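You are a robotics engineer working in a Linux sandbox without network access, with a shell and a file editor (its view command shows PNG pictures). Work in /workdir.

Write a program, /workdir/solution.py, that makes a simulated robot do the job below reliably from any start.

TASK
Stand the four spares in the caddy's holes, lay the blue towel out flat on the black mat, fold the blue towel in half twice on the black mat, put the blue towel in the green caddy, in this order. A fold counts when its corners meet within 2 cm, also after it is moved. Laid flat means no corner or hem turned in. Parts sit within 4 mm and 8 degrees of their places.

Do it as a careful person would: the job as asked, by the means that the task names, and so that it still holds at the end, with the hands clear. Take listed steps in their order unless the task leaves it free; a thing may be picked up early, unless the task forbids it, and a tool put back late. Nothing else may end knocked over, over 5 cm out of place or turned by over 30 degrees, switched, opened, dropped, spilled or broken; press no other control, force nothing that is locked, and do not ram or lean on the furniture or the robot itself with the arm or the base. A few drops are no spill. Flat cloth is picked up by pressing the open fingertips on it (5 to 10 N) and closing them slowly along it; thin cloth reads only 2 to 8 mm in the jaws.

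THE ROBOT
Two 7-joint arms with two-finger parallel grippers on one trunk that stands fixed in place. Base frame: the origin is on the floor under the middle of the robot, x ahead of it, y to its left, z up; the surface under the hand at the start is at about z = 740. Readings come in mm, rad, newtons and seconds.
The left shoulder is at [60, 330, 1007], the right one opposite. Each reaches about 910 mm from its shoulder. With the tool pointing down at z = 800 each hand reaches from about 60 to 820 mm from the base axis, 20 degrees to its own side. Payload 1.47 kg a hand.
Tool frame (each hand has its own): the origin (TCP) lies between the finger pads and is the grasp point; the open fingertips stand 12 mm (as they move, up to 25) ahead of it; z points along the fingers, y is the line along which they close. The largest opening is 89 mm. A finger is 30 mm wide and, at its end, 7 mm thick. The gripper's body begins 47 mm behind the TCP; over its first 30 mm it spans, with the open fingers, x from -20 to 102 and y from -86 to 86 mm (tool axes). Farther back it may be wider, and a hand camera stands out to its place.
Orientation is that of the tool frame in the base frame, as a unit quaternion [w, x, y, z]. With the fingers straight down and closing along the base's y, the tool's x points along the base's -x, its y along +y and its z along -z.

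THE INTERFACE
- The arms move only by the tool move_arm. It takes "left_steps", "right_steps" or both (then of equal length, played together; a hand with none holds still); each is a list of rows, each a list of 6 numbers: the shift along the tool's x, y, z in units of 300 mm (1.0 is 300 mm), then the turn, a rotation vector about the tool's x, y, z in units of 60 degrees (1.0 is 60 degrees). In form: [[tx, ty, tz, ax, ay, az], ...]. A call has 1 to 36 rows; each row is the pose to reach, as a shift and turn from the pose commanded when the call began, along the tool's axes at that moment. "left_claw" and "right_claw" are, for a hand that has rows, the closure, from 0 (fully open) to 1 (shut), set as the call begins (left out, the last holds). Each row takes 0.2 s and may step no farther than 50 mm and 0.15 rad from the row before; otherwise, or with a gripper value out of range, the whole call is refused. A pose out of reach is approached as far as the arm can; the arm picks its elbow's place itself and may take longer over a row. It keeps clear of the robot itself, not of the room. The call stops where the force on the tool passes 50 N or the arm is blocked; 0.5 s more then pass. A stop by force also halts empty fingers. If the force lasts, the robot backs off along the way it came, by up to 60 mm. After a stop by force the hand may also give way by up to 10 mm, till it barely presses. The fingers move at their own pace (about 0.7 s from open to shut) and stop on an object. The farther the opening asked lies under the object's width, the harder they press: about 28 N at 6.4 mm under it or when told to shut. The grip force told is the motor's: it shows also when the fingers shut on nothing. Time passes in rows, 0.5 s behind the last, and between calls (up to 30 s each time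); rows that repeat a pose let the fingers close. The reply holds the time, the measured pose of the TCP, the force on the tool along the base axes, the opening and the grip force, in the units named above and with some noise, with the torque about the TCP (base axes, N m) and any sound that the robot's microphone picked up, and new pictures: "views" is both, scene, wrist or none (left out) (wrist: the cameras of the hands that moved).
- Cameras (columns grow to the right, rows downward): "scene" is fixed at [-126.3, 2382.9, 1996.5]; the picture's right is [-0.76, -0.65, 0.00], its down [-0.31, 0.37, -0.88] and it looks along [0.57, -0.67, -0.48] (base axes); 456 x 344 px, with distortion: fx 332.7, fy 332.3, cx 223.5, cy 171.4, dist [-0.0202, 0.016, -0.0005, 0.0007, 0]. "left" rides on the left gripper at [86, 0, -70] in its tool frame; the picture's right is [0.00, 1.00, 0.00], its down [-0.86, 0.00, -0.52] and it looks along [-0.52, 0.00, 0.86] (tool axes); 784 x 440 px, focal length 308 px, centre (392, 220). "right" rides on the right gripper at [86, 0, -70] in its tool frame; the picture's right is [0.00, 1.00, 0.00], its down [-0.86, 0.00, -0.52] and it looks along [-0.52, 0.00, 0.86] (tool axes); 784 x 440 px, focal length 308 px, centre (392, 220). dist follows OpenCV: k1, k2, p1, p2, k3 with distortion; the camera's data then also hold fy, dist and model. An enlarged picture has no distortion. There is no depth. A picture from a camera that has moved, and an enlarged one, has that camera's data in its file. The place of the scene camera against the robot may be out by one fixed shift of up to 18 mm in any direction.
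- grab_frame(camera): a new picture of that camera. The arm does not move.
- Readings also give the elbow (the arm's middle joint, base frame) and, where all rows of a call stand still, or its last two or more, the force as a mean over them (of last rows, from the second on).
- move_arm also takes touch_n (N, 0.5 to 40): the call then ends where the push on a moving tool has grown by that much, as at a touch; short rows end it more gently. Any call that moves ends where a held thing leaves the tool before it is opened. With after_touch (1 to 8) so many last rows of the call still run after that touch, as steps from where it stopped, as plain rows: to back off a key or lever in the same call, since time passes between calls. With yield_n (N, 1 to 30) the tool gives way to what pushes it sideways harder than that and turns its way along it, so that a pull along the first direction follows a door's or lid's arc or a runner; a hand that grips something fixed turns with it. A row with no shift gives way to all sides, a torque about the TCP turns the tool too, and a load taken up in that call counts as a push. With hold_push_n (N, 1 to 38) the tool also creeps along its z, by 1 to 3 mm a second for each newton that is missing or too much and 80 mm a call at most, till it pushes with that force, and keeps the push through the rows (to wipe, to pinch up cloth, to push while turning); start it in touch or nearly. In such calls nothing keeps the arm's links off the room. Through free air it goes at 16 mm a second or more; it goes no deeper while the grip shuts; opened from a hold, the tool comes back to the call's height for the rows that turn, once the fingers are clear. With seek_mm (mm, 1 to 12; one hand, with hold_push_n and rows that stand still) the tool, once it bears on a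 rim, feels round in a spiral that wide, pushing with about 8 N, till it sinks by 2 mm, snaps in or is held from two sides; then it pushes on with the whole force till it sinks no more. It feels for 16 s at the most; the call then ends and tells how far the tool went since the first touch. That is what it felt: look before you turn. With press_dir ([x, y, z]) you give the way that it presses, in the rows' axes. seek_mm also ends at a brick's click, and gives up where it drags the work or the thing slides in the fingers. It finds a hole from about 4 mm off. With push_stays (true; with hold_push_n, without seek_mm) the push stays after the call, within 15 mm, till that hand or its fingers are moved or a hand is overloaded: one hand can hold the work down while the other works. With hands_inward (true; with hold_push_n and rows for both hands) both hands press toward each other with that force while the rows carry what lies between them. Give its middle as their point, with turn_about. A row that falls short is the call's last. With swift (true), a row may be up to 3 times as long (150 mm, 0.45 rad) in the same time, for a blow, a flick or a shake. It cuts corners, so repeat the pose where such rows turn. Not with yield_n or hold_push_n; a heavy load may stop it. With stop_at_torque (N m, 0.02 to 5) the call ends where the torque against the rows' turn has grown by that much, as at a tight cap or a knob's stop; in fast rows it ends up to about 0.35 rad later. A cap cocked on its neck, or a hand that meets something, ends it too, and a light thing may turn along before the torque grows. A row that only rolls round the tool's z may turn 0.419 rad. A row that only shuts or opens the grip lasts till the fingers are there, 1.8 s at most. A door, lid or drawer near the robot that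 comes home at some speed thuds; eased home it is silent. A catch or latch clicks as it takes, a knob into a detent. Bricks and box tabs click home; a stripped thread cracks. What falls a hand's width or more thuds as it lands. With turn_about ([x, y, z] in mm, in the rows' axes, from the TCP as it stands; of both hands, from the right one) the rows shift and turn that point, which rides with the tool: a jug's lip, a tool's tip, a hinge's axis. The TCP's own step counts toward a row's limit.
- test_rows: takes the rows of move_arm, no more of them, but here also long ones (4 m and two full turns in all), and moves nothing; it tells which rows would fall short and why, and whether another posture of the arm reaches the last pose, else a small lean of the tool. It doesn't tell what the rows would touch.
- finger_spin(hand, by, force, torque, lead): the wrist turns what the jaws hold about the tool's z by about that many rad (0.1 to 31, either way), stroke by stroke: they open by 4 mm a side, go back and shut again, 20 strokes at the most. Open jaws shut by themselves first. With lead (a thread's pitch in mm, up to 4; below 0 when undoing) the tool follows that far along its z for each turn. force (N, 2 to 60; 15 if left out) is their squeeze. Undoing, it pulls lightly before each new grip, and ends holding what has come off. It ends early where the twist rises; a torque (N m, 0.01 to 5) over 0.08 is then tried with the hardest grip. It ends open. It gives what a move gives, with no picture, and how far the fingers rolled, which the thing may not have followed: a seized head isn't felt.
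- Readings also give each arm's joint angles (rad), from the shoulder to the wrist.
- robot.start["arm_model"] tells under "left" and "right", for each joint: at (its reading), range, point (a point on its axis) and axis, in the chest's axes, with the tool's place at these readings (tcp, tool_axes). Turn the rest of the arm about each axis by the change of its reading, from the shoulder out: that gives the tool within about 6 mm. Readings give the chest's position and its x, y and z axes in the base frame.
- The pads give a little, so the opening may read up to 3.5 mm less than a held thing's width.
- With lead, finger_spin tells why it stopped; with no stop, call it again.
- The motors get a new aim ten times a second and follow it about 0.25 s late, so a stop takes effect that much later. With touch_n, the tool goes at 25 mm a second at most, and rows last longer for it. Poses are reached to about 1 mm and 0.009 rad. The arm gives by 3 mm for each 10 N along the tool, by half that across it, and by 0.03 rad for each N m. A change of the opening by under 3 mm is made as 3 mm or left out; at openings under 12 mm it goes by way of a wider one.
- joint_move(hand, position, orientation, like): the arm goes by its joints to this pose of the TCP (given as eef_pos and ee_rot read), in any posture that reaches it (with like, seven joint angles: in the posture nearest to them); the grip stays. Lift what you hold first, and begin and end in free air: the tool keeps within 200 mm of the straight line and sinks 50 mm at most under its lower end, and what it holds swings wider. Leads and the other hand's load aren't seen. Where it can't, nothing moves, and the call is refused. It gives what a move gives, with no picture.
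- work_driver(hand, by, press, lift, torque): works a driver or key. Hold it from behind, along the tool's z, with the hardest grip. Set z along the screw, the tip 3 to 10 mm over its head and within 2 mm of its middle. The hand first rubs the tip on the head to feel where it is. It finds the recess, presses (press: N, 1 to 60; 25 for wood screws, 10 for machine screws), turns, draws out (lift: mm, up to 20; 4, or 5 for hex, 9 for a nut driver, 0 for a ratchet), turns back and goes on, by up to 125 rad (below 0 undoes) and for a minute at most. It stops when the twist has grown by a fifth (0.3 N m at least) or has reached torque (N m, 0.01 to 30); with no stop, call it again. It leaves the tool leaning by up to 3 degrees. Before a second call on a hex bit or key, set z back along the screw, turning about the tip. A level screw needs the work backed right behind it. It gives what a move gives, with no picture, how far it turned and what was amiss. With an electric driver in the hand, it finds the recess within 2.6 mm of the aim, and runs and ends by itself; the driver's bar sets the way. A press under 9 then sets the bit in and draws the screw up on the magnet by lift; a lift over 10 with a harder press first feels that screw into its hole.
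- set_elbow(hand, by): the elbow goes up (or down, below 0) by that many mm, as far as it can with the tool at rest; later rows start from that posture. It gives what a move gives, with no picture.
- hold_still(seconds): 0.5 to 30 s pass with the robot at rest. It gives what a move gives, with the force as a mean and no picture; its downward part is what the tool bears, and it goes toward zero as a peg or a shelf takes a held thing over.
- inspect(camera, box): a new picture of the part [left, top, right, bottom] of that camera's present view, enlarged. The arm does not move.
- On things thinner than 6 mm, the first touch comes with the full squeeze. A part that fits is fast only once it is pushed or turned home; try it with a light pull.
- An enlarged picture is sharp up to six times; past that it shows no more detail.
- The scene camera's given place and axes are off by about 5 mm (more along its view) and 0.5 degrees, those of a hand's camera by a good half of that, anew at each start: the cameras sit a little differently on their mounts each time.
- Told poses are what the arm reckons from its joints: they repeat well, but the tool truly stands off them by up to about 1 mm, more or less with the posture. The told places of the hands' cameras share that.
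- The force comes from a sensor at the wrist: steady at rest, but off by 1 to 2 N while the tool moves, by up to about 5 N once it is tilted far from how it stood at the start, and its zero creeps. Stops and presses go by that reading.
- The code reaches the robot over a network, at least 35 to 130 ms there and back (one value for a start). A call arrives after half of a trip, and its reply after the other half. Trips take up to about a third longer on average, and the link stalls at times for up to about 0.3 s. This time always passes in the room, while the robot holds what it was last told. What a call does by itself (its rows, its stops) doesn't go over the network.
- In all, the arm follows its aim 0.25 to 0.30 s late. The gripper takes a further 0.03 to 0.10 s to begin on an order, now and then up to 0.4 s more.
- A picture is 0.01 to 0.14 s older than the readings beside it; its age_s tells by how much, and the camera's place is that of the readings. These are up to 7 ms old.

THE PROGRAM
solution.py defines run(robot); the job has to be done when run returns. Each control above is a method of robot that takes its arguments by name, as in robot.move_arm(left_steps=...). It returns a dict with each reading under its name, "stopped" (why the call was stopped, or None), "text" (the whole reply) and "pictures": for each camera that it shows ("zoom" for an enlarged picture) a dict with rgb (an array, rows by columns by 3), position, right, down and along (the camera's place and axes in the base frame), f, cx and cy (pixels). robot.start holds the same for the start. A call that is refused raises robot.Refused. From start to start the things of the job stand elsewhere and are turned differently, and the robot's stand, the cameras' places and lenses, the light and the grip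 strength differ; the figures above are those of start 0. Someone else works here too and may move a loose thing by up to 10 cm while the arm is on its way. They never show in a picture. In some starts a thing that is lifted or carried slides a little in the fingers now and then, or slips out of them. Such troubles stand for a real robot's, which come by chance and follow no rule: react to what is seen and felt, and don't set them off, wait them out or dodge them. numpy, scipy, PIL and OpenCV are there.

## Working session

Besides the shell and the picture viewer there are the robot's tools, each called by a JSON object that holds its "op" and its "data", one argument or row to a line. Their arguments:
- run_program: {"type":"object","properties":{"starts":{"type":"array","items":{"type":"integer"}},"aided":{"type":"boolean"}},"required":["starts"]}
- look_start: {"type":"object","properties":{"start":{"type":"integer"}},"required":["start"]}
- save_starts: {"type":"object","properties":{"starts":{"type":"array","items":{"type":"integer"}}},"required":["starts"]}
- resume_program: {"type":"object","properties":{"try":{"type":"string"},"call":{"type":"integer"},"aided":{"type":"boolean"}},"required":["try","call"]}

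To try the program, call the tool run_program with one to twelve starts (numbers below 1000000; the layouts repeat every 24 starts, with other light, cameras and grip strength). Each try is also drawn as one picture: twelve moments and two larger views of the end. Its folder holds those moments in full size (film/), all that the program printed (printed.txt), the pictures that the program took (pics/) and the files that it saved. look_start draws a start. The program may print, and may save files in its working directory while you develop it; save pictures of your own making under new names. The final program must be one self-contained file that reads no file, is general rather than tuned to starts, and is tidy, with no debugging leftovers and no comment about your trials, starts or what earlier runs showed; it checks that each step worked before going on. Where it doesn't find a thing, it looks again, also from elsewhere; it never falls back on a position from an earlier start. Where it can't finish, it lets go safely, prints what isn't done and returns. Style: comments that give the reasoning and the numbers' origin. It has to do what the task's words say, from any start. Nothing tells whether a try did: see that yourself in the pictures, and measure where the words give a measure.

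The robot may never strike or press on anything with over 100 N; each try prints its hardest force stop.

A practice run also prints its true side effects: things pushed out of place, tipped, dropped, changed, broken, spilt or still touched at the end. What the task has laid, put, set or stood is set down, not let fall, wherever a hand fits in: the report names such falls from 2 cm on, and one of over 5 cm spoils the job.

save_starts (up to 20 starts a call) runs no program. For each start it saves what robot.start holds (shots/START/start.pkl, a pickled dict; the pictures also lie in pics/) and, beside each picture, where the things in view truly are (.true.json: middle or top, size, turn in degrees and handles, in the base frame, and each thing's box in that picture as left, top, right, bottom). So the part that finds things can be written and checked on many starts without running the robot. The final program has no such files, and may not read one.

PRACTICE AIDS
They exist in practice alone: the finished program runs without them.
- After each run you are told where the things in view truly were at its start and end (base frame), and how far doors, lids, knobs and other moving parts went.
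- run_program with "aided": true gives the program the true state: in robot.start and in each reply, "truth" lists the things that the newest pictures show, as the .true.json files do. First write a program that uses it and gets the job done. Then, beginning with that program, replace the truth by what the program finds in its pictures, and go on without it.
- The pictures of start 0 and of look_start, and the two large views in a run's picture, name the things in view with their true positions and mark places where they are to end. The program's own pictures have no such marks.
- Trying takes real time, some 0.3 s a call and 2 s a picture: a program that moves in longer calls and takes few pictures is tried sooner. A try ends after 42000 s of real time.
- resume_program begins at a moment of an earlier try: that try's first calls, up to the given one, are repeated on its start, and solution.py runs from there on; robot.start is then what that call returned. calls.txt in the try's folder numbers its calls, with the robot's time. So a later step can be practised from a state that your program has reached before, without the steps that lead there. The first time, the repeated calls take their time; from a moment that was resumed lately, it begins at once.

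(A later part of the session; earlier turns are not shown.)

```bash
cd /workdir/src; cat b_find.py c_spares.py
```

```text
# ---------------------------------------------------------------------------------- finding things

# rings: (radius, height) of the coloured part of the body. hole: its width in the caddy's block.
# grip: how far above its foot a spare is taken, near its top so that the fingers clear the block.
Spare = namedtuple('Spare', 'name colour width height rings hole grip')
TUBE = Spare('tube spanner', None, 22, 70, ((11, 0), (11, 70)), 23.3, 60)
POT = Spare('grease pot', 'blue', 41, 54, ((20, 7), (20.5, 54)), 41.3, 48)
CARTON = Spare('plug carton', 'yellow', 24, 75, ((17, 0), (17, 75)), 25.5, 63)
PHIAL = Spare('oil phial', 'orange', 32, 84, ((16, 0), (16, 61), (11, 67)), 33.4, 59)
# The narrow gaps between the holes suit this order best.
SPARES = (TUBE, POT, CARTON, PHIAL)

# foot: the middle of the bottom face. heading: of a side if it stands, of its top if it lies.
# misfit: how far (mm) the outline seen is from the one expected.
Place = namedtuple('Place', 'foot heading lying misfit')
Caddy = namedtuple('Caddy', 'box block holes')   # the box heads toward the block's end


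def find_mat(view):
    """The mat is the large patch darker than the table (0.6 times as bright) and without colour."""
    grid = np.stack(np.meshgrid(np.arange(400., 1000, 2), np.arange(-500., 400, 2), [MAT]), -1)[:, :, 0]
    pixels = view.pixels(grid)
    grey, saturation = sample(view.grey, pixels), sample(view.saturation, pixels)
    plain = view.inside(pixels) & (saturation < 0.2)
    ahead = plain & (pixels[..., 1] < 250)         # the fingers begin below this row
    limit = cv2.threshold(grey[ahead].clip(0, 255).astype(np.uint8), 0, 255, cv2.THRESH_OTSU)[0]
    level = np.median(grey[ahead & (grey < limit)])
    found = patches(opened(plain & (grey < 1.28 * level) & (grey > 0.72 * level), 15), 150 ** 2)
    if found:
        mat = Box.around((found[0] - .5) * 2 + grid[0, 0, :2])
        if area_of(found[0]) * 4 > 0.7 * mat.length * mat.width:
            return mat


def white_balance(view, mat):
    """The gains that make the mat grey."""
    grid = [mat.point(ahead, left) for ahead in range(-60, 160, 10) for left in range(-160, 160, 10)]
    pixels = view.pixels(grid)
    columns, rows = pixels[view.inside(pixels)].astype(int).T
    colour = np.median(view.rgb[rows, columns], 0)
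    return colour.mean() / colour


def find_caddy(view):
    """The green tray, and the wooden block across one end of it."""
    green = opened(view.mask('green'), 2)
    found = patches(cv2.dilate(green, np.ones((3, 3))), 2000)
    if not found or not view.inside(found[0]).all():
        return None
    box = Box.around(view.on_level(found[0], CADDY_RIM))
    if box.width > box.length:
        box = Box.around(view.on_level(found[0], CADDY_RIM), box.heading + 90)
    rows, columns = np.nonzero(opened(view.mask('wood') & (view.saturation < COLOURS['orange'][2])))
    wood = view.on_level(np.c_[columns, rows] + .5, BLOCK_TOP)
    wood = wood[box.holds(wood)]
    if len(wood) < 200:
        return None
    if np.median(box.local(wood)[:, 0]) < 0:
        box = box._replace(heading=wrap(box.heading + 180))
    # The block takes up the last 60 mm of the tray.
    return Caddy(box, Box(box.point(box.length / 2 - 32), box.heading, 60, box.width), {})


def outline_of(spare, width, heading, count=32):
    """Points along the outline of a spare's cross-section, or of its hole."""
    ring = circle(width / 2, count)
    if spare is CARTON:
        ring = (ring * (width / 2) / np.abs(ring).max(1, keepdims=True)) @ turn(UP, -heading)[:2, :2]
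    return np.c_[ring, np.zeros(count)]


def contrast(view, image, centres, outer, inner):
    """How much higher the image is on the outer outline than on the inner, all the way round.

    It is the mean of the two weakest of eight sectors, so a mere arc of an edge does not count.
    """
    step = sample(image, view.pixels(centres[:, None] + outer)) - sample(image, view.pixels(centres[:, None] + inner))
    return np.sort(step.reshape(len(centres), 8, -1).mean(2), 1)[:, :2].mean(1)


def best_spot(score, box, z, step=1.5):
    """Where in the box the score is highest: first on a grid, then to a fifth of a millimetre."""
    def grid(reach_ahead, reach_left, step):
        ahead, left = np.meshgrid(np.arange(-reach_ahead, reach_ahead, step), np.arange(-reach_left, reach_left, step))
        return np.c_[ahead.ravel(), left.ravel(), 0 * left.ravel()] @ turn(UP, -box.heading)

    spots = box.point(z=z) + grid(box.length / 2, box.width / 2, step)
    spots = spots[score(spots).argmax()] + grid(3, 3, 0.2)
    scores = score(spots)
    return spots[scores >= scores.max() - 0.1 * abs(scores.max())].mean(0), scores.max()


def find_hole(view, caddy, spare):
    """The middle of the spare's hole: the spot with wood all round an outline of its size."""
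    wood = np.log(view.rgb[..., 0] + 10)          # the block's top is redder and lighter than any hole
    outer, inner = (outline_of(spare, spare.hole + more, caddy.box.heading) for more in (3, -3))
    hole, score = best_spot(lambda spots: contrast(view, wood, spots, outer, inner), caddy.block, BLOCK_TOP)
    DBG['hole'] = score  #DBG
    return hole if score > 0.25 else None


def body_points(spare, foot, heading, lying):
    """Points on the rims of a spare's coloured body."""
    if spare is CARTON:
        section = circle(1, 4, 45)
    else:
        section = circle(1, 24)
    points = np.vstack([np.c_[radius * section, np.full(len(section), z)] for radius, z in spare.rings])
    return foot + points @ (turn(UP, heading) @ turn([0, 1, 0], 90 * lying)).T


def middle_of(spare, place):
    return place.foot + spare.height / 2 * (toward(place.heading) if place.lying else UP)


def fit_body(view, spare, pixels):
    """The standing or lying place whose outline matches that of these pixels best.

    Convex outlines are compared by how far they reach in each of 24 directions.
    """
    ways = circle(1, 24)
    reach = (pixels @ ways.T).max(0) + 0.5
    rough = view.on_level((pixels.min(0) + pixels.max(0)) / 2, MAT + 25)
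    scale = (view.eye[2] - MAT - 25) / view.focal
    places = []
    for lying, heading in ((False, 0), (False, 45), (True, 0), (True, 60), (True, 120)):
        def place_of(values):
            foot = at_height(values, MAT)
            if lying:
                foot += spare.width / 2 * UP - spare.height / 2 * toward(values[2])
            return foot, values[2], lying

        def misfit(values):
            return scale * ((view.pixels(body_points(spare, *place_of(values))) @ ways.T).max(0) - reach)

        fit = least_squares(misfit, [*rough[:2], heading], loss='soft_l1', diff_step=None, max_nfev=25)
        places.append(Place(*place_of(fit.x), float(np.sqrt(np.mean(fit.fun ** 2)))))
    return min(places, key=lambda place: place.misfit)


def find_tube(view, area):
    """A standing tube shows as a bright ring round a dark bore."""
    light = np.log(view.grey + 10)
    ring, bore, beside = (outline_of(TUBE, width, 0, 16) for width in (20, 13, 27))

    def score(spots):
        return np.minimum(contrast(view, light, spots, ring, bore), contrast(view, light, spots, ring, beside) + 0.3)

    top, strength = best_spot(score, area, MAT + TUBE.height, 2)
    DBG['tube'] = strength  #DBG
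    return Place(at_height(top, MAT), 0., False, 0.) if strength > 0.35 else None


def find_spare(view, spare, area):
    """The spare's place within the area, or None."""
    if spare is TUBE:
        return find_tube(view, area)
    # The label parts a body's colour into pieces, which 25 mm of closing join again.
    mask = opened(view.mask(spare.colour), 2)
    gap = int(25 * view.focal / (view.eye[2] - MAT)) | 1
    joined = cv2.dilate(mask, cv2.getStructuringElement(cv2.MORPH_ELLIPSE, (gap, gap))) if spare is PHIAL else mask
    count, labels = cv2.connectedComponents(cv2.dilate(joined, np.ones((5, 5))))
    places = []
    for label in range(1, count):
        rows, columns = np.nonzero(mask & (labels == label))
        pixels = np.c_[columns, rows] + .5
        size = len(pixels) * ((view.eye[2] - MAT - 30) / view.focal) ** 2
        if 150 < size < 9000 and area.holds(view.on_level(pixels.mean(0), MAT + 30)):
            places.append(fit_body(view, spare, pixels))
    return min((place for place in places if place.misfit < 12), key=lambda place: place.misfit, default=None)


# ---------------------------------------------------------------------------------- the bench

# From 430 mm up a camera takes in 600 by 1100 mm; its fingers hide only what is nearer than x = 540.
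LOOKOUT = {hand: np.array([600., 200. * SIDE[hand], MAT + 430]) for hand in HANDS}
# Other viewpoints, as offsets from the first.
ELSEWHERE = np.array([[0, 0, 0], [70, 0, -40], [-40, 90, -20], [50, 170, -50], [40, -110, -30]], float)


def park(rig, hand):
    """Draws a hand back toward its shoulder, out of the other's way."""
    rig.move({hand: (np.array([450., 330. * SIDE[hand] - 60 * (hand == 'right') * SIDE[hand], 1120.]), tool(0, LOOK_DOWN))})


def look_from(rig, hand, eye, axes=tool(0, LOOK_DOWN), jaws=None):
    rig.move({hand: looking(eye, axes)}, jaws, rest=1)
    return rig.view(hand)


def search(rig, finder, what):
    """Applies a finder to the right camera's view of the bench, from one place after another."""
    for offset in ELSEWHERE:
        found = finder(look_from(rig, 'right', LOOKOUT['right'] + offset, jaws=WIDE))
        if found is not None:
            return found
    raise Setback(f'{what} is not to be seen')


def set_up(rig):
    """Brings both cameras over the bench, calibrates them and returns the mat."""
    for hand in HANDS:
        rig.posture(hand, looking(LOOKOUT[hand]))
    for hand in HANDS:
        rig.calibrate(hand, [View(rig.robot.start['pictures'][hand]), rig.view(hand)])
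    left = rig.view('left')
    park(rig, 'left')
    mat = search(rig, find_mat, 'the mat')
    rig.gains = {'left': white_balance(left, mat), 'right': white_balance(rig.view('right'), mat)}
    note('SETUP', repr(dict(mat=[mat.centre.round(1).tolist(), *np.round(mat[1:], 1).tolist()], shift={h: v.round(2).tolist() for h, v in rig.shift.items()}, gains={h: v.round(3).tolist() for h, v in rig.gains.items()})))  #DBG
    return mat


# ---------------------------------------------------------------------------------- the spares

LEAN = 25                     # with this lean the arm reaches the block, and the camera sees the hole
CLEAR = MAT + 135             # at this height of the TCP the fingers pass over every standing spare
ROOM = 14                     # the jaws open this much wider than a spare to go down round it


def clearance(point, axes, opening, others):
    """The least gap between the gripper and other spares, given as {spare: place}."""
    # A finger is 8 mm thick at its tip and its links stand out more and more toward the body.
    shell = [(x, side * (opening / 2 + out), z) for side in (1, -1) for x in (-15, 0, 15)
             for z, out in ((20, 0), (20, 8), (0, 9), (-12, 14), (-25, 24), (-40, 40))]
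    shell += [(x, y, z) for x in (-20, 20, 60, 102) for y in range(-60, 61, 30) for z in (-47, -77)]
    shell = point + np.array(shell) @ axes.T
    gap = 50.
    for spare, place in others.items():
        way = toward(place.heading) if place.lying else UP
        along = (shell - place.foot) @ way
        beside = np.linalg.norm(shell - place.foot - along[:, None] * way, axis=1) - spare.rings[-1][0] - 3 * (spare is PHIAL)
        gap = min(gap, np.maximum(beside, np.maximum(along - spare.height, -along)).min())
    return gap


def grasp_of(spare, place, heading):
    """The spare is held by the ends of the pads, 14 mm ahead of the TCP."""
    axes = tool(heading, LEAN)
    return place.foot + spare.grip * UP - 14 * axes[:, 2], axes


def best_heading(rig, spare, place, others):
    """The heading that leaves the fingers most room, else the easiest, and that room."""
    easy = bearing('right', place.foot) / 2
    if spare is CARTON:
        headings = [wrap(place.heading, 90) + quarter for quarter in (-90, 0, 90)]
    else:
        headings = range(-40, 81, 10)
    rooms = {heading: clearance(*grasp_of(spare, place, heading), spare.width + ROOM, others)
             for heading in headings
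             if -50 <= heading <= 85 and rig.reaches('right', grasp_of(spare, place, heading))}
    if not rooms:
        return easy, -50.
    heading = max(rooms, key=lambda heading: min(rooms[heading], 12) - 0.05 * abs(heading - easy))
    return heading, rooms[heading]


def around(point, size):
    return Box(at_height(point, MAT), 0., size, size)


def pick(rig, spare, place, others):
    """Grips a standing spare. It is looked at again from close by, as it may have been moved."""
    heading = best_heading(rig, spare, place, others)[0]
    for _ in range(3):
        axes = tool(heading, LEAN)
        view = look_from(rig, 'right', at_height(place.foot, CLEAR + 100), axes, spare.width + ROOM)
        seen = find_spare(view, spare, around(place.foot, 90))
        if seen is None or seen.lying:
            raise Setback(f'the {spare.name} no longer stands where it stood')
        moved, place = distance(seen.foot, place.foot), seen
        heading = best_heading(rig, spare, place, others)[0]
        if moved < 8:
            break
    point, axes = grasp_of(spare, place, heading)
    rig.move({'right': (at_height(point, CLEAR), axes)})
    rig.move({'right': (point, axes)}, step=5, touch_n=4)
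    if rig.stopped:
        raise Setback(f'a finger met something beside the {spare.name}')
    seen = find_spare(rig.view('right'), spare, around(place.foot, 30))
    if seen is None or distance(seen.foot, place.foot) > 5:
        raise Setback(f'the {spare.name} is not between the fingers')
    return place, close_on(rig, spare, place.foot)


def close_on(rig, spare, point):
    """Closes the jaws; returns where the given point of the spare then is in the tool's frame."""
    # 3 mm under the width holds firmly and spares the carton.
    rig.grip('right', spare.width - 3)
    check_held(rig, spare)
    held = rig.axes('right').T @ (point - rig.position('right'))
    return held * [1, 0, 1]                        # the jaws have centred it


def check_held(rig, spare):
    if not -1.8 < rig.opening('right') - spare.width < 3:
        raise Setback(f'the {spare.name} is not in the jaws')


def lower_to_touch(rig, depth, force=3):
    rig.move({'right': (rig.position('right') - depth * UP, None)}, step=4, touch_n=force)


def insert(rig, spare, held, caddy):
    """Carries the held spare to its hole and lets it down to the caddy's floor; returns the hole."""
    # The carton has to be square to its hole. The tube's is next to the wall, which the wrist
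    # keeps off by leaning toward it.
    axes = tool(caddy.box.heading - 20 * (spare is TUBE), LEAN)

    def over(point, z):
        return at_height(point, z) - axes @ held, axes

    def foot():
        return rig.position('right') + rig.axes('right') @ held

    high = MAT + PHIAL.height + 10
    front = -55 * toward(caddy.box.heading)
    hole = caddy.holes[spare]
    rig.rise('right', high - foot()[2])
    rig.move({'right': [over(hole + front, high), over(hole + front, BLOCK_TOP + 25)]}, rest=2)
    check_held(rig, spare)
    hole = find_hole(rig.view('right'), Caddy(caddy.box, around(hole, 24), None), spare)
    if hole is None:
        return None
    rig.move({'right': [over(hole, BLOCK_TOP + 25), over(hole, BLOCK_TOP + 12)]}, rest=1)
    # The arm misses a pose by up to 1 mm and half a degree, and the hole is only 0.7 mm wider a side.
    rig.move({'right': (rig.position('right') + at_height(hole, BLOCK_TOP + 12) - foot(), None)}, rest=1)
    lower_to_touch(rig, foot()[2] - CADDY_FLOOR + 1.5)
    note('first touch', spare.name, foot() - hole, rig.opening('right'))  #DBG
    if rig.stopped and foot()[2] > CADDY_FLOOR + 6:
        check_held(rig, spare)
        rig.play({'right': [rig.pose('right')] * 4}, hold_push_n=6, seek_mm=4,
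                 press_dir=(rig.axes('right').T @ -UP).tolist())
        note('seek', foot() - hole, str(rig.stopped)[30:100])  #DBG
    check_held(rig, spare)
    # It may have slid in the jaws, so half of the hole's depth is taken as being in.
    return hole if foot()[2] < BLOCK_TOP - 14 else None


def let_go(rig, spare, room=5):
    """Opens just enough to be free, as the gaps beside a seated spare are 14 mm, and draws off."""
    rig.grip('right', spare.width + room)
    rig.move({'right': (at_height(rig.position('right'), CLEAR + 5), None)}, step=25)


def put_back(rig, spare, held, pose):
    """Stands the held spare where it was taken from, so that it can be gripped afresh."""
    high = pose[0][2] + PHIAL.height + 10
    rig.move({'right': [(at_height(rig.position('right'), high), None), (at_height(pose[0], high), pose[1]),
                        (pose[0] + 20 * UP, None)]})
    lower_to_touch(rig, 30)
    let_go(rig, spare, ROOM)


def seat(rig, spare, place, others, caddy):
    place, held = pick(rig, spare, place, others)
    taken = rig.pose('right')
    hole = insert(rig, spare, held, caddy)
    if hole is None:
        put_back(rig, spare, held, taken)
        raise Setback(f'the {spare.name} did not go into its hole')
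    let_go(rig, spare)
    # From straight above only its top shows, and that has to lie over the hole.
    view = look_from(rig, 'right', at_height(hole, CLEAR + 108), tool(caddy.box.heading - 20 * (spare is TUBE), LEAN))
    seen = find_spare(view, spare, around(hole, 36))
    note('seated', spare.name, seen and (seen.foot - hole, seen.lying, seen.misfit))  #DBG
    if seen is None or seen.lying or distance(seen.foot[:2], hole[:2]) > 5:
        keep(view, 'not seated')  #DBG
        raise Setback(f'the {spare.name} does not stand in its hole')


def survey_holes(rig):
    """Finds the caddy and, from close above its block, the holes that are empty."""
    caddy = search(rig, find_caddy, 'the caddy')
    view = look_from(rig, 'right', caddy.block.point(-40, 10, CLEAR + 125))
    holes = {spare: find_hole(view, caddy, spare) for spare in SPARES}
    return caddy._replace(holes={spare: hole for spare, hole in holes.items() if hole is not None})


def survey_spares(rig, mat, caddy, wanted):
    """Where the wanted spares are. They may have been moved 100 mm, or have fallen into the caddy."""
    area = mat._replace(length=mat.length + 40, width=mat.width + 160)
    places = {}

    def finder(view):
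        for spare in wanted:
            place = places.get(spare) or find_spare(view, spare, area)
            if place:
                places[spare] = place
        keep(view, 'survey', [middle_of(s, p) for s, p in places.items()], true=False)  #DBG
        return places if len(places) == len(wanted) else None

    try:
        return search(rig, finder, 'a spare')
    except Setback:
        return places


def stand_spares(rig, mat):
    """Seats one spare after another; returns the names of those that it could not."""
    wanted, caddy = list(SPARES), None
    for _ in range(16):
        try:
            caddy = caddy or survey_holes(rig)
            places = survey_spares(rig, mat, caddy, wanted)
            others = {spare: {s: p for s, p in places.items() if s is not spare} for spare in places}
            ready = [spare for spare in wanted if spare in places and spare in caddy.holes]
            if not ready:
                raise Setback('no spare with an empty hole is to be seen')
            # Take the first in order round which the fingers have 4 mm, else the one with most room.
            spare = max(ready, key=lambda s: min(best_heading(rig, s, places[s], others[s])[1], 4) - 50 * places[s].lying)
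            seat(rig, spare, places[spare], others[spare], caddy)
            wanted.remove(spare)
        except Setback as setback:
            print(f'Trying again: {setback}.')
            caddy = None
            rig.grip('right', min(rig.opening('right') + 8, WIDE))
            rig.move({'right': (at_height(rig.position('right'), max(CLEAR + 40, rig.position('right')[2])), None)})
        if not wanted:
            break
    return [spare.name for spare in wanted]
```

```bash
cd /workdir/src; cat dbg.py t3.py t5.py; cd ../dev; cat tc.py lg.py pol.py lib2.py; ls ../runs | tail -30
```

```text
# ---- development hooks
import time, pickle
np.set_printoptions(precision=1, suppress=True, linewidth=200)
TRUTH = {}; DBG = dict(n=0, calls=0, elbow=0, t0=time.time(), verbose=False, rig=None, log=[])
def dbg_truth(reply, count=0):
    DBG['calls'] += count
    for t in reply.get('truth', None) or []:
        TRUTH[t['name'] + ('T' if 'top' in t else '')] = t
def dbg_call(rig, control):
    DBG['rig'] = rig; DBG['calls'] += 1; dbg_truth(rig.reply)
    e = rig.reply['right_elbow'][1]
    if e < -385 and e < DBG['elbow'] - 3: DBG['elbow'] = e; note('ELBOW', e, rig.position('right'))
    if DBG['verbose']: note(control, *[(rig.position(h), rig.opening(h), np.round(rig.reply[h + '_joint angles'], 1).tolist()) for h in HANDS], str(rig.stopped)[:60])
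def say(*a):
    print('%.0f' % (DBG['rig'].reply['clock'] if DBG['rig'] else 0), *[round(float(x), 1) if isinstance(x, (float, np.floating)) else x for x in a])
def note(*a):
    with open('notes.txt', 'a') as f: print('%.0f #%d' % (DBG['rig'].reply['clock'] if DBG['rig'] else 0, DBG['calls']), *[round(float(x), 1) if isinstance(x, (float, np.floating)) else x for x in a], file=f)
def corners():
    t = TRUTH.get('blue towel'); return t and np.array(t['own_corners'])
def towel(tag=''):
    c = corners()
    if c is not None: note('TOWEL', tag, c.astype(int).tolist(), int(TRUTH['blue towel']['top_z']))
def keep(view, name='', marks=(), lines=(), true=True):
    o = np.ascontiguousarray(view.rgb.clip(0, 255).astype(np.uint8)[:, :, ::-1])
    for p in marks: cv2.circle(o, tuple(map(int, view.pixels(p))), 4, (0, 255, 255), 1)
    for l in lines: cv2.polylines(o, [view.pixels(l).astype(np.int32)], True, (0, 255, 0), 1)
    if true and corners() is not None:
        for i, p in enumerate(corners()):
            q = tuple(map(int, np.clip(view.pixels(p), -99, 999))); cv2.circle(o, q, 2, (0, 0, 255), 1); cv2.putText(o, str(i), (q[0] + 4, q[1]), 0, 0.45, (0, 0, 255))
    DBG['n'] += 1; cv2.putText(o, '%d %s t=%.0f' % (DBG['n'], name, DBG['rig'].reply['clock'] if DBG['rig'] else 0), (10, 22), 0, 0.7, (0, 255, 0), 2)
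    cv2.imwrite('top%03d.png' % DBG['n'], o)
    DBG['log'].append((name, view.eye, view.axes, view.rgb.clip(0, 255).astype(np.uint8), dict(TRUTH), (view.focal, view.middle)))
def scene(name='', at=(590, -20, 950.), size=330):
    robot = DBG['rig'].robot
    if 'scene' not in DBG:
        p = robot.start.get('pictures', {}).get('scene')
        if p is None: p = robot.grab_frame(camera='scene')['pictures']['scene']; DBG['calls'] += 1
        DBG['scene'] = View(p)
    v = DBG['scene']; u = v.pixels(at); k = v.focal * size / distance(at, v.eye)
    r = robot.inspect(camera='scene', box=[int(u[0] - k * 1.3), int(u[1] - k), int(min(456, u[0] + k * 1.3)), int(u[1] + k)]); dbg_truth(r, 1); keep(View(r['pictures']['zoom']), name); towel(name)
def dbg_end():
    pickle.dump(DBG['log'], open('log.pkl', 'wb')); say('real', time.time() - DBG['t0'])
ARM={'left': {'at': [0.47717, -0.08604, 0.0384, 2.06123, 0.00349, 1.16658, -2.62759], 'range': [[-3.05433, 3.05433], [-2.02458, 2.05949], [-3.05433, 3.05433], [-0.05236, 3.15905], [-3.05433, 3.05433], [-1.65806, 3.10669], [-3.05433, 3.05433]], 'point': [[60.0, 330.0, 0.0], [60.0, 330.0, 0.0], [37.6, 341.6, 291.9], [83.2, 315.8, 296.4], [383.8, 145.7, 232.9], [383.8, 145.7, 232.9], [449.9, 108.4, 135.8]], 'axis': [[0.0, 0.0, -1.0], [0.4592, 0.8883, 0.0], [0.0763, -0.0394, -0.9963], [0.4928, 0.8701, 0.0033], [-0.8005, 0.4519, 0.3936], [0.4916, 0.8708, 0.0], [0.0002, -0.0002, 1.0]], 'slides': [False, False, False, False, False, False, False], 'tcp': [449.9, 108.4, -14.0], 'tool_axes': [[-1.0, 0.0, 0.0002], [0.0, 1.0, 0.0002], [-0.0002, 0.0002, -1.0]]}, 'right': {'at': [-1.53135, -0.50702, 1.34809, 1.95913, 0.51103, 1.33884, 2.79846], 'range': [[-3.05433, 3.05433], [-2.02458, 2.05949], [-3.05433, 3.05433], [-0.05236, 3.15905], [-3.05433, 3.05433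], [-1.65806, 3.10669], [-3.05433, 3.05433]], 'point': [[60.0, -330.0, 0.0], [60.0, -330.0, 0.0], [54.4, -187.8, 256.1], [105.9, -195.9, 261.8], [447.2, -277.6, 248.2], [447.2, -277.6, 248.2], [518.7, -302.8, 151.1]], 'axis': [[0.0, 0.0, 1.0], [0.9992, 0.0395, 0.0], [-0.0192, 0.4852, 0.8742], [0.1871, 0.8606, -0.4736], [0.9163, -0.3267, -0.2318], [0.3364, 0.9417, 0.0024], [-0.001, 0.003, -1.0]], 'slides': [False, False, False, False, False, False, False], 'tcp': [518.5, -302.4, 1.3], 'tool_axes': [[-1.0, -0.0001, 0.001], [-0.0001, 1.0, 0.003], [-0.001, 0.003, -1.0]]}, 'chest': [0.1, -0.1, 1007.1]}
def dbg_start(robot):
    robot.start.setdefault('arm_model', ARM); robot.start.setdefault('chest position', ARM['chest']); dbg_truth(robot.start)

def resumed(robot, setup=None):
    rig = Rig(robot); DBG['rig'] = rig
    if setup:
        note('SETUP', repr(setup))
        rig.shift = {h: np.array(v) for h, v in setup['shift'].items()}; rig.gains = {h: np.array(v) for h, v in setup['gains'].items()}
        return rig, Box(np.array(setup['mat'][0]), *setup['mat'][1:])
    rig.reply = robot.hold_still(seconds=0.5); rig.grip(HANDS, WIDE); DBG['calls'] += 3
    robot.start['pictures'] = {h: robot.grab_frame(camera=h)['pictures'][h] for h in HANDS}
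    return rig, set_up(rig)
LAYOUTS={0: [450, 108, 993], 1: [438, 150, 1000], 2: [380, 98, 1082], 3: [454, 89, 1003], 4: [451, 103, 1027], 5: [446, 125, 1059], 6: [432, 165, 1026], 7: [434, 160, 1036], 8: [382, 90, 1074], 9: [366, 138, 1079], 10: [382, 84, 1070], 11: [492, 89, 1039], 12: [376, 108, 1070], 13: [372, 124, 1080], 14: [446, 123, 1058], 15: [440, 145, 1003], 16: [383, 84, 1084], 17: [445, 127, 1018], 18: [451, 103, 1027], 19: [452, 99, 1052], 20: [442, 136, 1036], 21: [448, 115, 980], 22: [384, 78, 1083], 23: [438, 149, 1040]}
def layout(robot): return min(LAYOUTS, key=lambda k: distance(LAYOUTS[k], robot.start['left_eef_pos']))

def resumed_any(robot):
    """SETUPS: {clock: (name, setup)}"""
    name, setup = SETUPS[min(SETUPS, key=lambda c: abs(c - robot.start['clock']))]
    DBG['name'] = name; return resumed(robot, setup)
def run(robot):
    rig = Rig(robot)
    DBG['jitter'] = np.random.default_rng(layout(robot)).normal(0, 50, 2); DBG['rounds'] = 5; DBG['slide'] = 20 * (layout(robot) % 2)
    try:
        mat = set_up(rig)
        say('left', stand_spares(rig, mat))
        note('SPARES DONE')
        spread(rig, mat)
    except Setback as e: say('SETBACK', e)
    finally: dbg_end()
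def lay_back(rig, mat, span, headings):
    y = mat.centre[1]
    rig.move(in_turn(abreast((800, y, MAT + 300), span, 32, headings), abreast((790, y, MAT + 265), span, 32, headings)), rest=3)
    rig.move(in_turn(abreast((690, y, MAT + 200), span, 25, headings), abreast((610, y, MAT + 95), span, 20, headings), abreast((550, y, MAT + 38), span, 15, headings)), step=25)

def run(robot):
    rig, mat = resumed_any(robot)
    try:
        outline = look_at_towel(rig, mat)
        cs = sorted(sorted(corners_of(outline), key=lambda c: c.point[0])[:2], key=lambda c: -c.point[1])
        grips = {h: (spot_in(outline, c), *reach_down(rig, h, spot_in(outline, c), c.inward)) for h, c in zip(HANDS, cs)}
        if 'back' in DBG['name']: globals()['draw_on'] = lambda rig, mat, end, span, headings: lay_back(rig, mat, span, headings)
        lay_out(rig, mat, grips)
        outline = look_at_towel(rig, mat)
        for c in corners_of(outline):
            h = 'left' if c.point[1] > -85 else 'right'
            stand_by(rig, OTHER[h]); closeup(rig, h, c.point)
    except Setback as e: say('SETBACK', e)
    finally: dbg_end()
import sys,glob,cv2,pickle,numpy as np,re
# tc.py RUNGLOB name-regex cols size [slice]: kept pictures, one row per run, cropped round the blue
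ds=sorted((d for g in sys.argv[1].split(',') for d in glob.glob(f'/workdir/runs/{g}*')),key=lambda d:(d.split('_')[0],int(d.split('start')[-1]))); cols=int(sys.argv[3]); W=int(sys.argv[4]); H=W*3//4; ims=[]
for d in ds:
    try: names=[l[0] for l in pickle.load(open(d+'/log.pkl','rb'))]
    except Exception: continue
    ps=[(d+'/top%03d.png'%(i+1),n,i+1) for i,n in enumerate(names) if re.search(sys.argv[2],n)]
    if len(sys.argv)>5: ps=eval('ps[%s]'%sys.argv[5])
    for p,n,i in ps:
        im=cv2.imread(p)
        if im.shape[:2]==(440,784) and n in('towel','flat','folded'): im=im[0:300,190:590]
        k=min(W/im.shape[1],H/im.shape[0]); im=cv2.resize(im,None,fx=k,fy=k,interpolation=cv2.INTER_AREA)
        o=np.zeros((H,W,3),np.uint8); o[:min(H,im.shape[0]),:min(W,im.shape[1])]=im[:H,:W]
        cv2.putText(o,'%s/%d %s'%(d.split('start')[-1],i,n),(5,H-6),0,0.5,(0,255,255)); ims.append(o)
    while len(ims)%cols and len(ps)>1: ims.append(np.zeros((H,W,3),np.uint8))
while len(ims)%cols: ims.append(ims[0]*0)
cv2.imwrite('/tmp/a.png',np.vstack([np.hstack(ims[i:i+cols]) for i in range(0,len(ims),cols)])); print(len(ims))
import pickle,glob,numpy as np,cv2
for f in ('a_base','b_find','c_spares','d_1see','d_2spread','dbg'): exec(open('/workdir/src/%s.py'%f).read())
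note=keep=towel=scene=lambda *a,**k:None
mat=Box(np.array([690,-85,MAT]),0,370,390)
def views(pat,name='towel'):
    for d in sorted(d for p in pat.split(',') for d in glob.glob(f'/workdir/runs/{p}*')):
        try: L=pickle.load(open(d+'/log.pkl','rb'))
        except Exception: continue
        for i,l in enumerate(L):
            n,eye,A,rgb,tr=l[:5]
            if n==name:
                f,c=l[5] if len(l)>5 else (308,(392,220))
                yield d[-11:].split('/')[-1].replace('_start','.')+'/%d'%(i+1),View(dict(right=A[:,0],down=A[:,1],along=A[:,2],position=eye,f=f,cx=c[0],cy=c[1],rgb=rgb)),tr
AREA=mat._replace(centre=mat.point(0, 90), length=mat.length + 160, width=mat.width + 270)
def sheet(ims,cols):
    ims=list(ims)
    while len(ims)%cols: ims.append(ims[0]*0)
    cv2.imwrite('/tmp/a.png',np.vstack([np.hstack(ims[i:i+cols]) for i in range(0,len(ims),cols)]))
import sys
exec(open('/workdir/dev/lg.py').read())
from mock import Mock
rig=Rig(Mock(globals()))
ims=[]
for n,v,tr in views(sys.argv[1]):
    s=find_towel(v,AREA)
    if s.area<float(sys.argv[2]): continue
    # held: guess from where the straight far/near side is
    run='/workdir/runs/'+n.split('/')[0].replace('.','_start'); k=int(n.split('/')[1]); L=pickle.load(open(run+'/log.pkl','rb'))
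    l=np.radians(31); T=np.array([[0,1,0],[-np.cos(l),0,-np.sin(l)],[-np.sin(l),0,np.cos(l)]])
    op=[e[1]-e[2]@T@CAMERA for e in L[:k] if e[0]=='opened'][-2:]
    held=op if op and L[k-2][0]=='opened' else ([(770,60),(770,-230)] if s.middle[1]<20 and '053' in n else [(630,150)])
    g=best_grips(rig,s,held)
    o=np.ascontiguousarray(v.rgb.clip(0,255).astype(np.uint8)[:,:,::-1]); P=lambda p:tuple(map(int,v.pixels(p)))
    for h in DBG['hems']: cv2.line(o,P(h.start),P(h.end),(0,255,0) if h.whole else (0,200,255),1)
    for c in s.corners: cv2.circle(o,P(c.tip),3,(0,255,0) if c.square else (0,0,255),1)
    for h,(p,R) in (g or {}).items():
        for sg in (1,-1): cv2.line(o,P(p+sg*25*R[:,1]+15*R[:,0]),P(p+sg*25*R[:,1]-15*R[:,0]),(255,0,255),2)
    o=o[0:290,190:570].copy(); cv2.putText(o,n,(5,285),0,0.5,(0,255,255)); ims.append(o[::1,::1])
sheet([cv2.resize(i,None,fx=0.72,fy=0.72,interpolation=cv2.INTER_AREA) for i in ims],7); print(len(ims))

OTHER={'left':'right','right':'left'}
def rays(c,uv):
    uv=np.asarray(uv,float)
    r=np.array(c['along'])+((uv[...,0]-c['cx'])/c['f'])[...,None]*np.array(c['right'])+((uv[...,1]-c['cy'])/c['f'])[...,None]*np.array(c['down'])
    return r/np.linalg.norm(r,axis=-1,keepdims=True)
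def meet(lines):
    A=np.zeros((3,3)); y=np.zeros(3)
    for o,r in lines:
        M=np.eye(3)-np.outer(r,r); A+=M; y+=M@o
    p=np.linalg.solve(A,y)
    return p,max(np.linalg.norm(np.cross(p-o,r)) for o,r in lines)
def lowest_ray(c,H,d,name=''):
    o=np.array(c['position']); m=cv2.morphologyEx(blue(c['rgb']).astype(np.uint8),cv2.MORPH_OPEN,np.ones((2,2)))
    v,u=np.nonzero(m); r=rays(c,np.c_[u,v]+.5); P=o+r*(((H-o)@d)/(r@d))[:,None]
    ok=(np.abs((P-H)@np.cross(UP,d))<130)&(r@d>0.2)
    m[v[~ok],u[~ok]]=0
    n,lab,st,_=cv2.connectedComponentsWithStats(m); k=1+st[1:,4].argmax()
    sel=lab[v,u]==k; z=np.where(sel,P[:,2],9e9); low=z<z.min()+2
    im=c['rgb'][:,:,::-1].copy(); cv2.circle(im,(int(u[low].mean()),int(v[low].mean())),5,(0,0,255),1)
    _n[0]+=1; cv2.putText(im,'%d %s'%(_n[0],name),(10,20),0,0.6,(0,255,0)); cv2.imwrite('top%02d.png'%_n[0],im)
    return (o,unit(r[low].mean(0))),P[low].mean(0)
def eye(c,R): return np.array(c,float)-R@np.array([86,0,-70.]),R
def take_lowest(b,h):
    g=OTHER[h]; H=b.pos(g)+15*b.rot(g)[:,2]; th=bearing(h,H); d=rz(th)[:,0]; R=ori(th,85); side=-SIDE[h]*rz(th)[:,1]
    c=b.go(**{h:eye(H-250*d-[0,0,170],R)},claws={h:0},views='wrist')['pictures'][h]
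    l1,t=lowest_ray(c,H,d,'v1'); print('  t1',t)
    t=l1[0]+(t-l1[0])*0.75
    p=t-190*d+55*side+[0,0,50]; R=ori(bearing(h,p),88)
    c=b.go(**{h:eye(p,R)},views='wrist')['pictures'][h]
    l2,t2=lowest_ray(c,H,d,'v2'); R=ori(th,95)
    t,e=meet([l1,l2]); print('  t2',t2,t,'%.1f'%e)
    c=b.go(**{h:(t-75*d+[0,0,10],R)},views='wrist')['pictures'][h]
    l3,t3=lowest_ray(c,H,d,'v3'); t,e=meet([l2,l3]); print('  t3',t,'%.1f'%e,meet([l1,l2,l3])); b.towel()
    c=b.go(**{h:(t+[0,0,10],R)},step=25,views='wrist')['pictures'][h]; lowest_ray(c,H,d,'in')
    c=b.grip(h,1,n=1,views='wrist')['pictures'][h]; lowest_ray(c,H,d,'shut')
    return H[2]-t[2]
def shake(b,hs,n=3,amp=110):
    b.play({h:[(b.pos(h)+[0,0,dz],b.rot(h)) for dz in [-amp,-amp,0,0]*n] for h in hs},swift=True)
def stretch(b,far,f=2.0):
    u=unit(b.pos('left')-b.pos('right')); D=np.linalg.norm(b.pos('left')-b.pos('right')); k=(far-D)/2
    b.go(left=(b.pos('left')+k*u,None),right=(b.pos('right')-k*u,None),step=5,touch_n=f)
    D=np.linalg.norm(b.pos('left')-b.pos('right')); print('  span %.0f'%D,b.opening('left'),b.opening('right')); return D
def pinch2(b,h,xy,R,o=40,push=6,zt=743,views='none',steps=1):
    low=tip(o)*-R[2,2]+15*abs(R[2,0])
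    c=np.array([*xy,zt],float); p=c-tip(o)*R[:,2]; p[2]=zt+low
    b.go(**{h:[(p+[0,0,45],R),(p+[0,0,8],R)]},claws={h:claw(o)},views=views)
    t=b.last['clock']
    for k in range(0,steps+1):
        r=b.play({h:[(b.pos(h),b.rot(h))]*2},{h:claw(o*(1-k/steps))},hold_push_n=push,views=views if k==steps else 'none')
        print('   k%d o %.1f f %.1f z %.1f F %s t %.1f'%(k,b.opening(h),r[h+'_grip_force'],b.pos(h)[2]-tip(max(b.opening(h),0)),b.force(h),r['clock']-t))
    return p
def close(b,h,xy,name='',w=60):
    c=b.last.get('pictures',{}).get(h) or b.cam[h]
    u,v=proj(c,[*xy,750]); z=b.zoom(h,[max(0,u-w*1.29),max(0,v-w),min(784,u+w*1.29),min(440,v+w)]); o=z['rgb'][:,:,::-1].copy()
    _n[0]+=1; cv2.putText(o,'%d %s'%(_n[0],name),(10,20),0,0.6,(0,255,0)); cv2.imwrite('top%02d.png'%_n[0],o)
def keep(c,name=''):
    o=c['rgb'][:,:,::-1].copy(); _n[0]+=1; cv2.putText(o,'%d %s'%(_n[0],name),(10,20),0,0.6,(0,255,0)); cv2.imwrite('top%02d.png'%_n[0],o)
def at(xy,R,o=0,z=743):
    """TCP place that puts the fingertips' lowest edge at height z over xy"""
    t=tip(o); e=R@np.array([-15*np.sign(R[2,0]) if abs(R[2,0])>0.05 else 0,0,t])
    return np.array([xy[0],xy[1],z],float)-e
def look(b,h,xy,name):
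    c=b.go(**{h:eye([xy[0]-50,xy[1],880],ori(bearing(h,xy),45))},claws={h:0},views='wrist')['pictures'][h]; keep(c,name); b.towel()
def pinchN(b,spots,o=44,push=9,zt=743):
    P={h:at(xy,R,o,zt) for h,(xy,R) in spots.items()}
    b.go(**{h:[(P[h]+[0,0,60],spots[h][1]),(P[h]+[0,0,8],spots[h][1])] for h in spots},claws={h:claw(o) for h in spots})
    for oo in (o,0):
        r=b.play({h:[(b.pos(h),b.rot(h))]*2 for h in spots},{h:claw(oo) for h in spots},hold_push_n=push,views='wrist' if oo==0 else 'none')
        print('  t=%.1f'%r['clock'],[(h,b.opening(h),b.pos(h).round(1).tolist(),b.force(h).tolist()) for h in spots],r['stopped'])
    return r
def edge_pinch(b,h,xy,inward,R,depth=38,gap=5,push=6,zt=743,steps=4):
    u=np.array([*inward,0.]); o=depth+gap; inner=np.array([*xy,0.])+u*depth
    p=at(inner-u*o/2,R,o,zt)
    b.go(**{h:[(p+[0,0,60],R),(p+[0,0,7],R)]},claws={h:claw(o)})
    b.go(**{h:(p-[0,0,6],R)},step=5,touch_n=3)
    os=np.r_[np.linspace(o,14,steps)[1:],0]
    for oo in os:
        q=inner-u*max(oo,4)/2; q[2]=b.pos(h)[2]
        r=b.play({h:[(q,R)]},{h:claw(oo)},hold_push_n=push,views='wrist')
        print('  t=%.1f'%r['clock'],b.opening(h),b.pos(h).round(1).tolist(),b.force(h).tolist(),r['stopped']); keep(r['pictures'][h],'o%.0f'%oo)
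    return r
def zoomkeep(b,h,name,box=(292,150,492,330)):
    keep(b.zoom(h,box),name)
def scrape(b,h,xy,inward,R0,sched,gap=6,push=5,zt=743):
    """sched: (opening, how far the outer pad is inside the edge, lean)"""
    u=np.array([*inward,0.]); e=np.array([*xy,zt],float); ax=np.cross(u,UP)
    def pose(o,d,lean):
        R=rotv(ax*np.radians(lean))@R0; y=R[:,1]*np.sign(R[:,1]@u)
        return e+u*d+[0,0,7*np.sin(np.radians(max(lean,0)))]+y*o/2-R[:,2]*tip(o),R
    o,d,lean=sched[0]; p,R=pose(o,d,lean); print(R[:,2])
    b.go(**{h:[(p+[0,0,60],R),(p+[0,0,7],R)]},claws={h:claw(o)})
    b.go(**{h:(p-[0,0,6],R)},step=5,touch_n=3)
    r=b.play({h:[(b.pos(h),R)]*2},hold_push_n=push); print(b.pos(h)-p,b.force(h))
    for o,d,lean in sched[1:]:
        q,R=pose(max(o,4),d,lean)
        r=b.play({h:[(q,R)]},{h:claw(o)},hold_push_n=push)
        print('  t=%.1f'%r['clock'],b.opening(h),b.pos(h)-q,b.force(h).tolist(),r['stopped']); zoomkeep(b,h,'o%.0f'%o); b.towel()
    return r
046_start3
046_start4
046_start5
047_start0
048_start0
049_start0
050_start0
051_start2
051_start3
051_start4
051_start5
052_start2
053_start0
053_start1
053_start5
053_start6
053_start7
053_start8
054_start1
055_start5
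056_start11
056_start13
056_start15
056_start16
056_start17
056_start19
056_start2
056_start22
056_start3
056_start9
```

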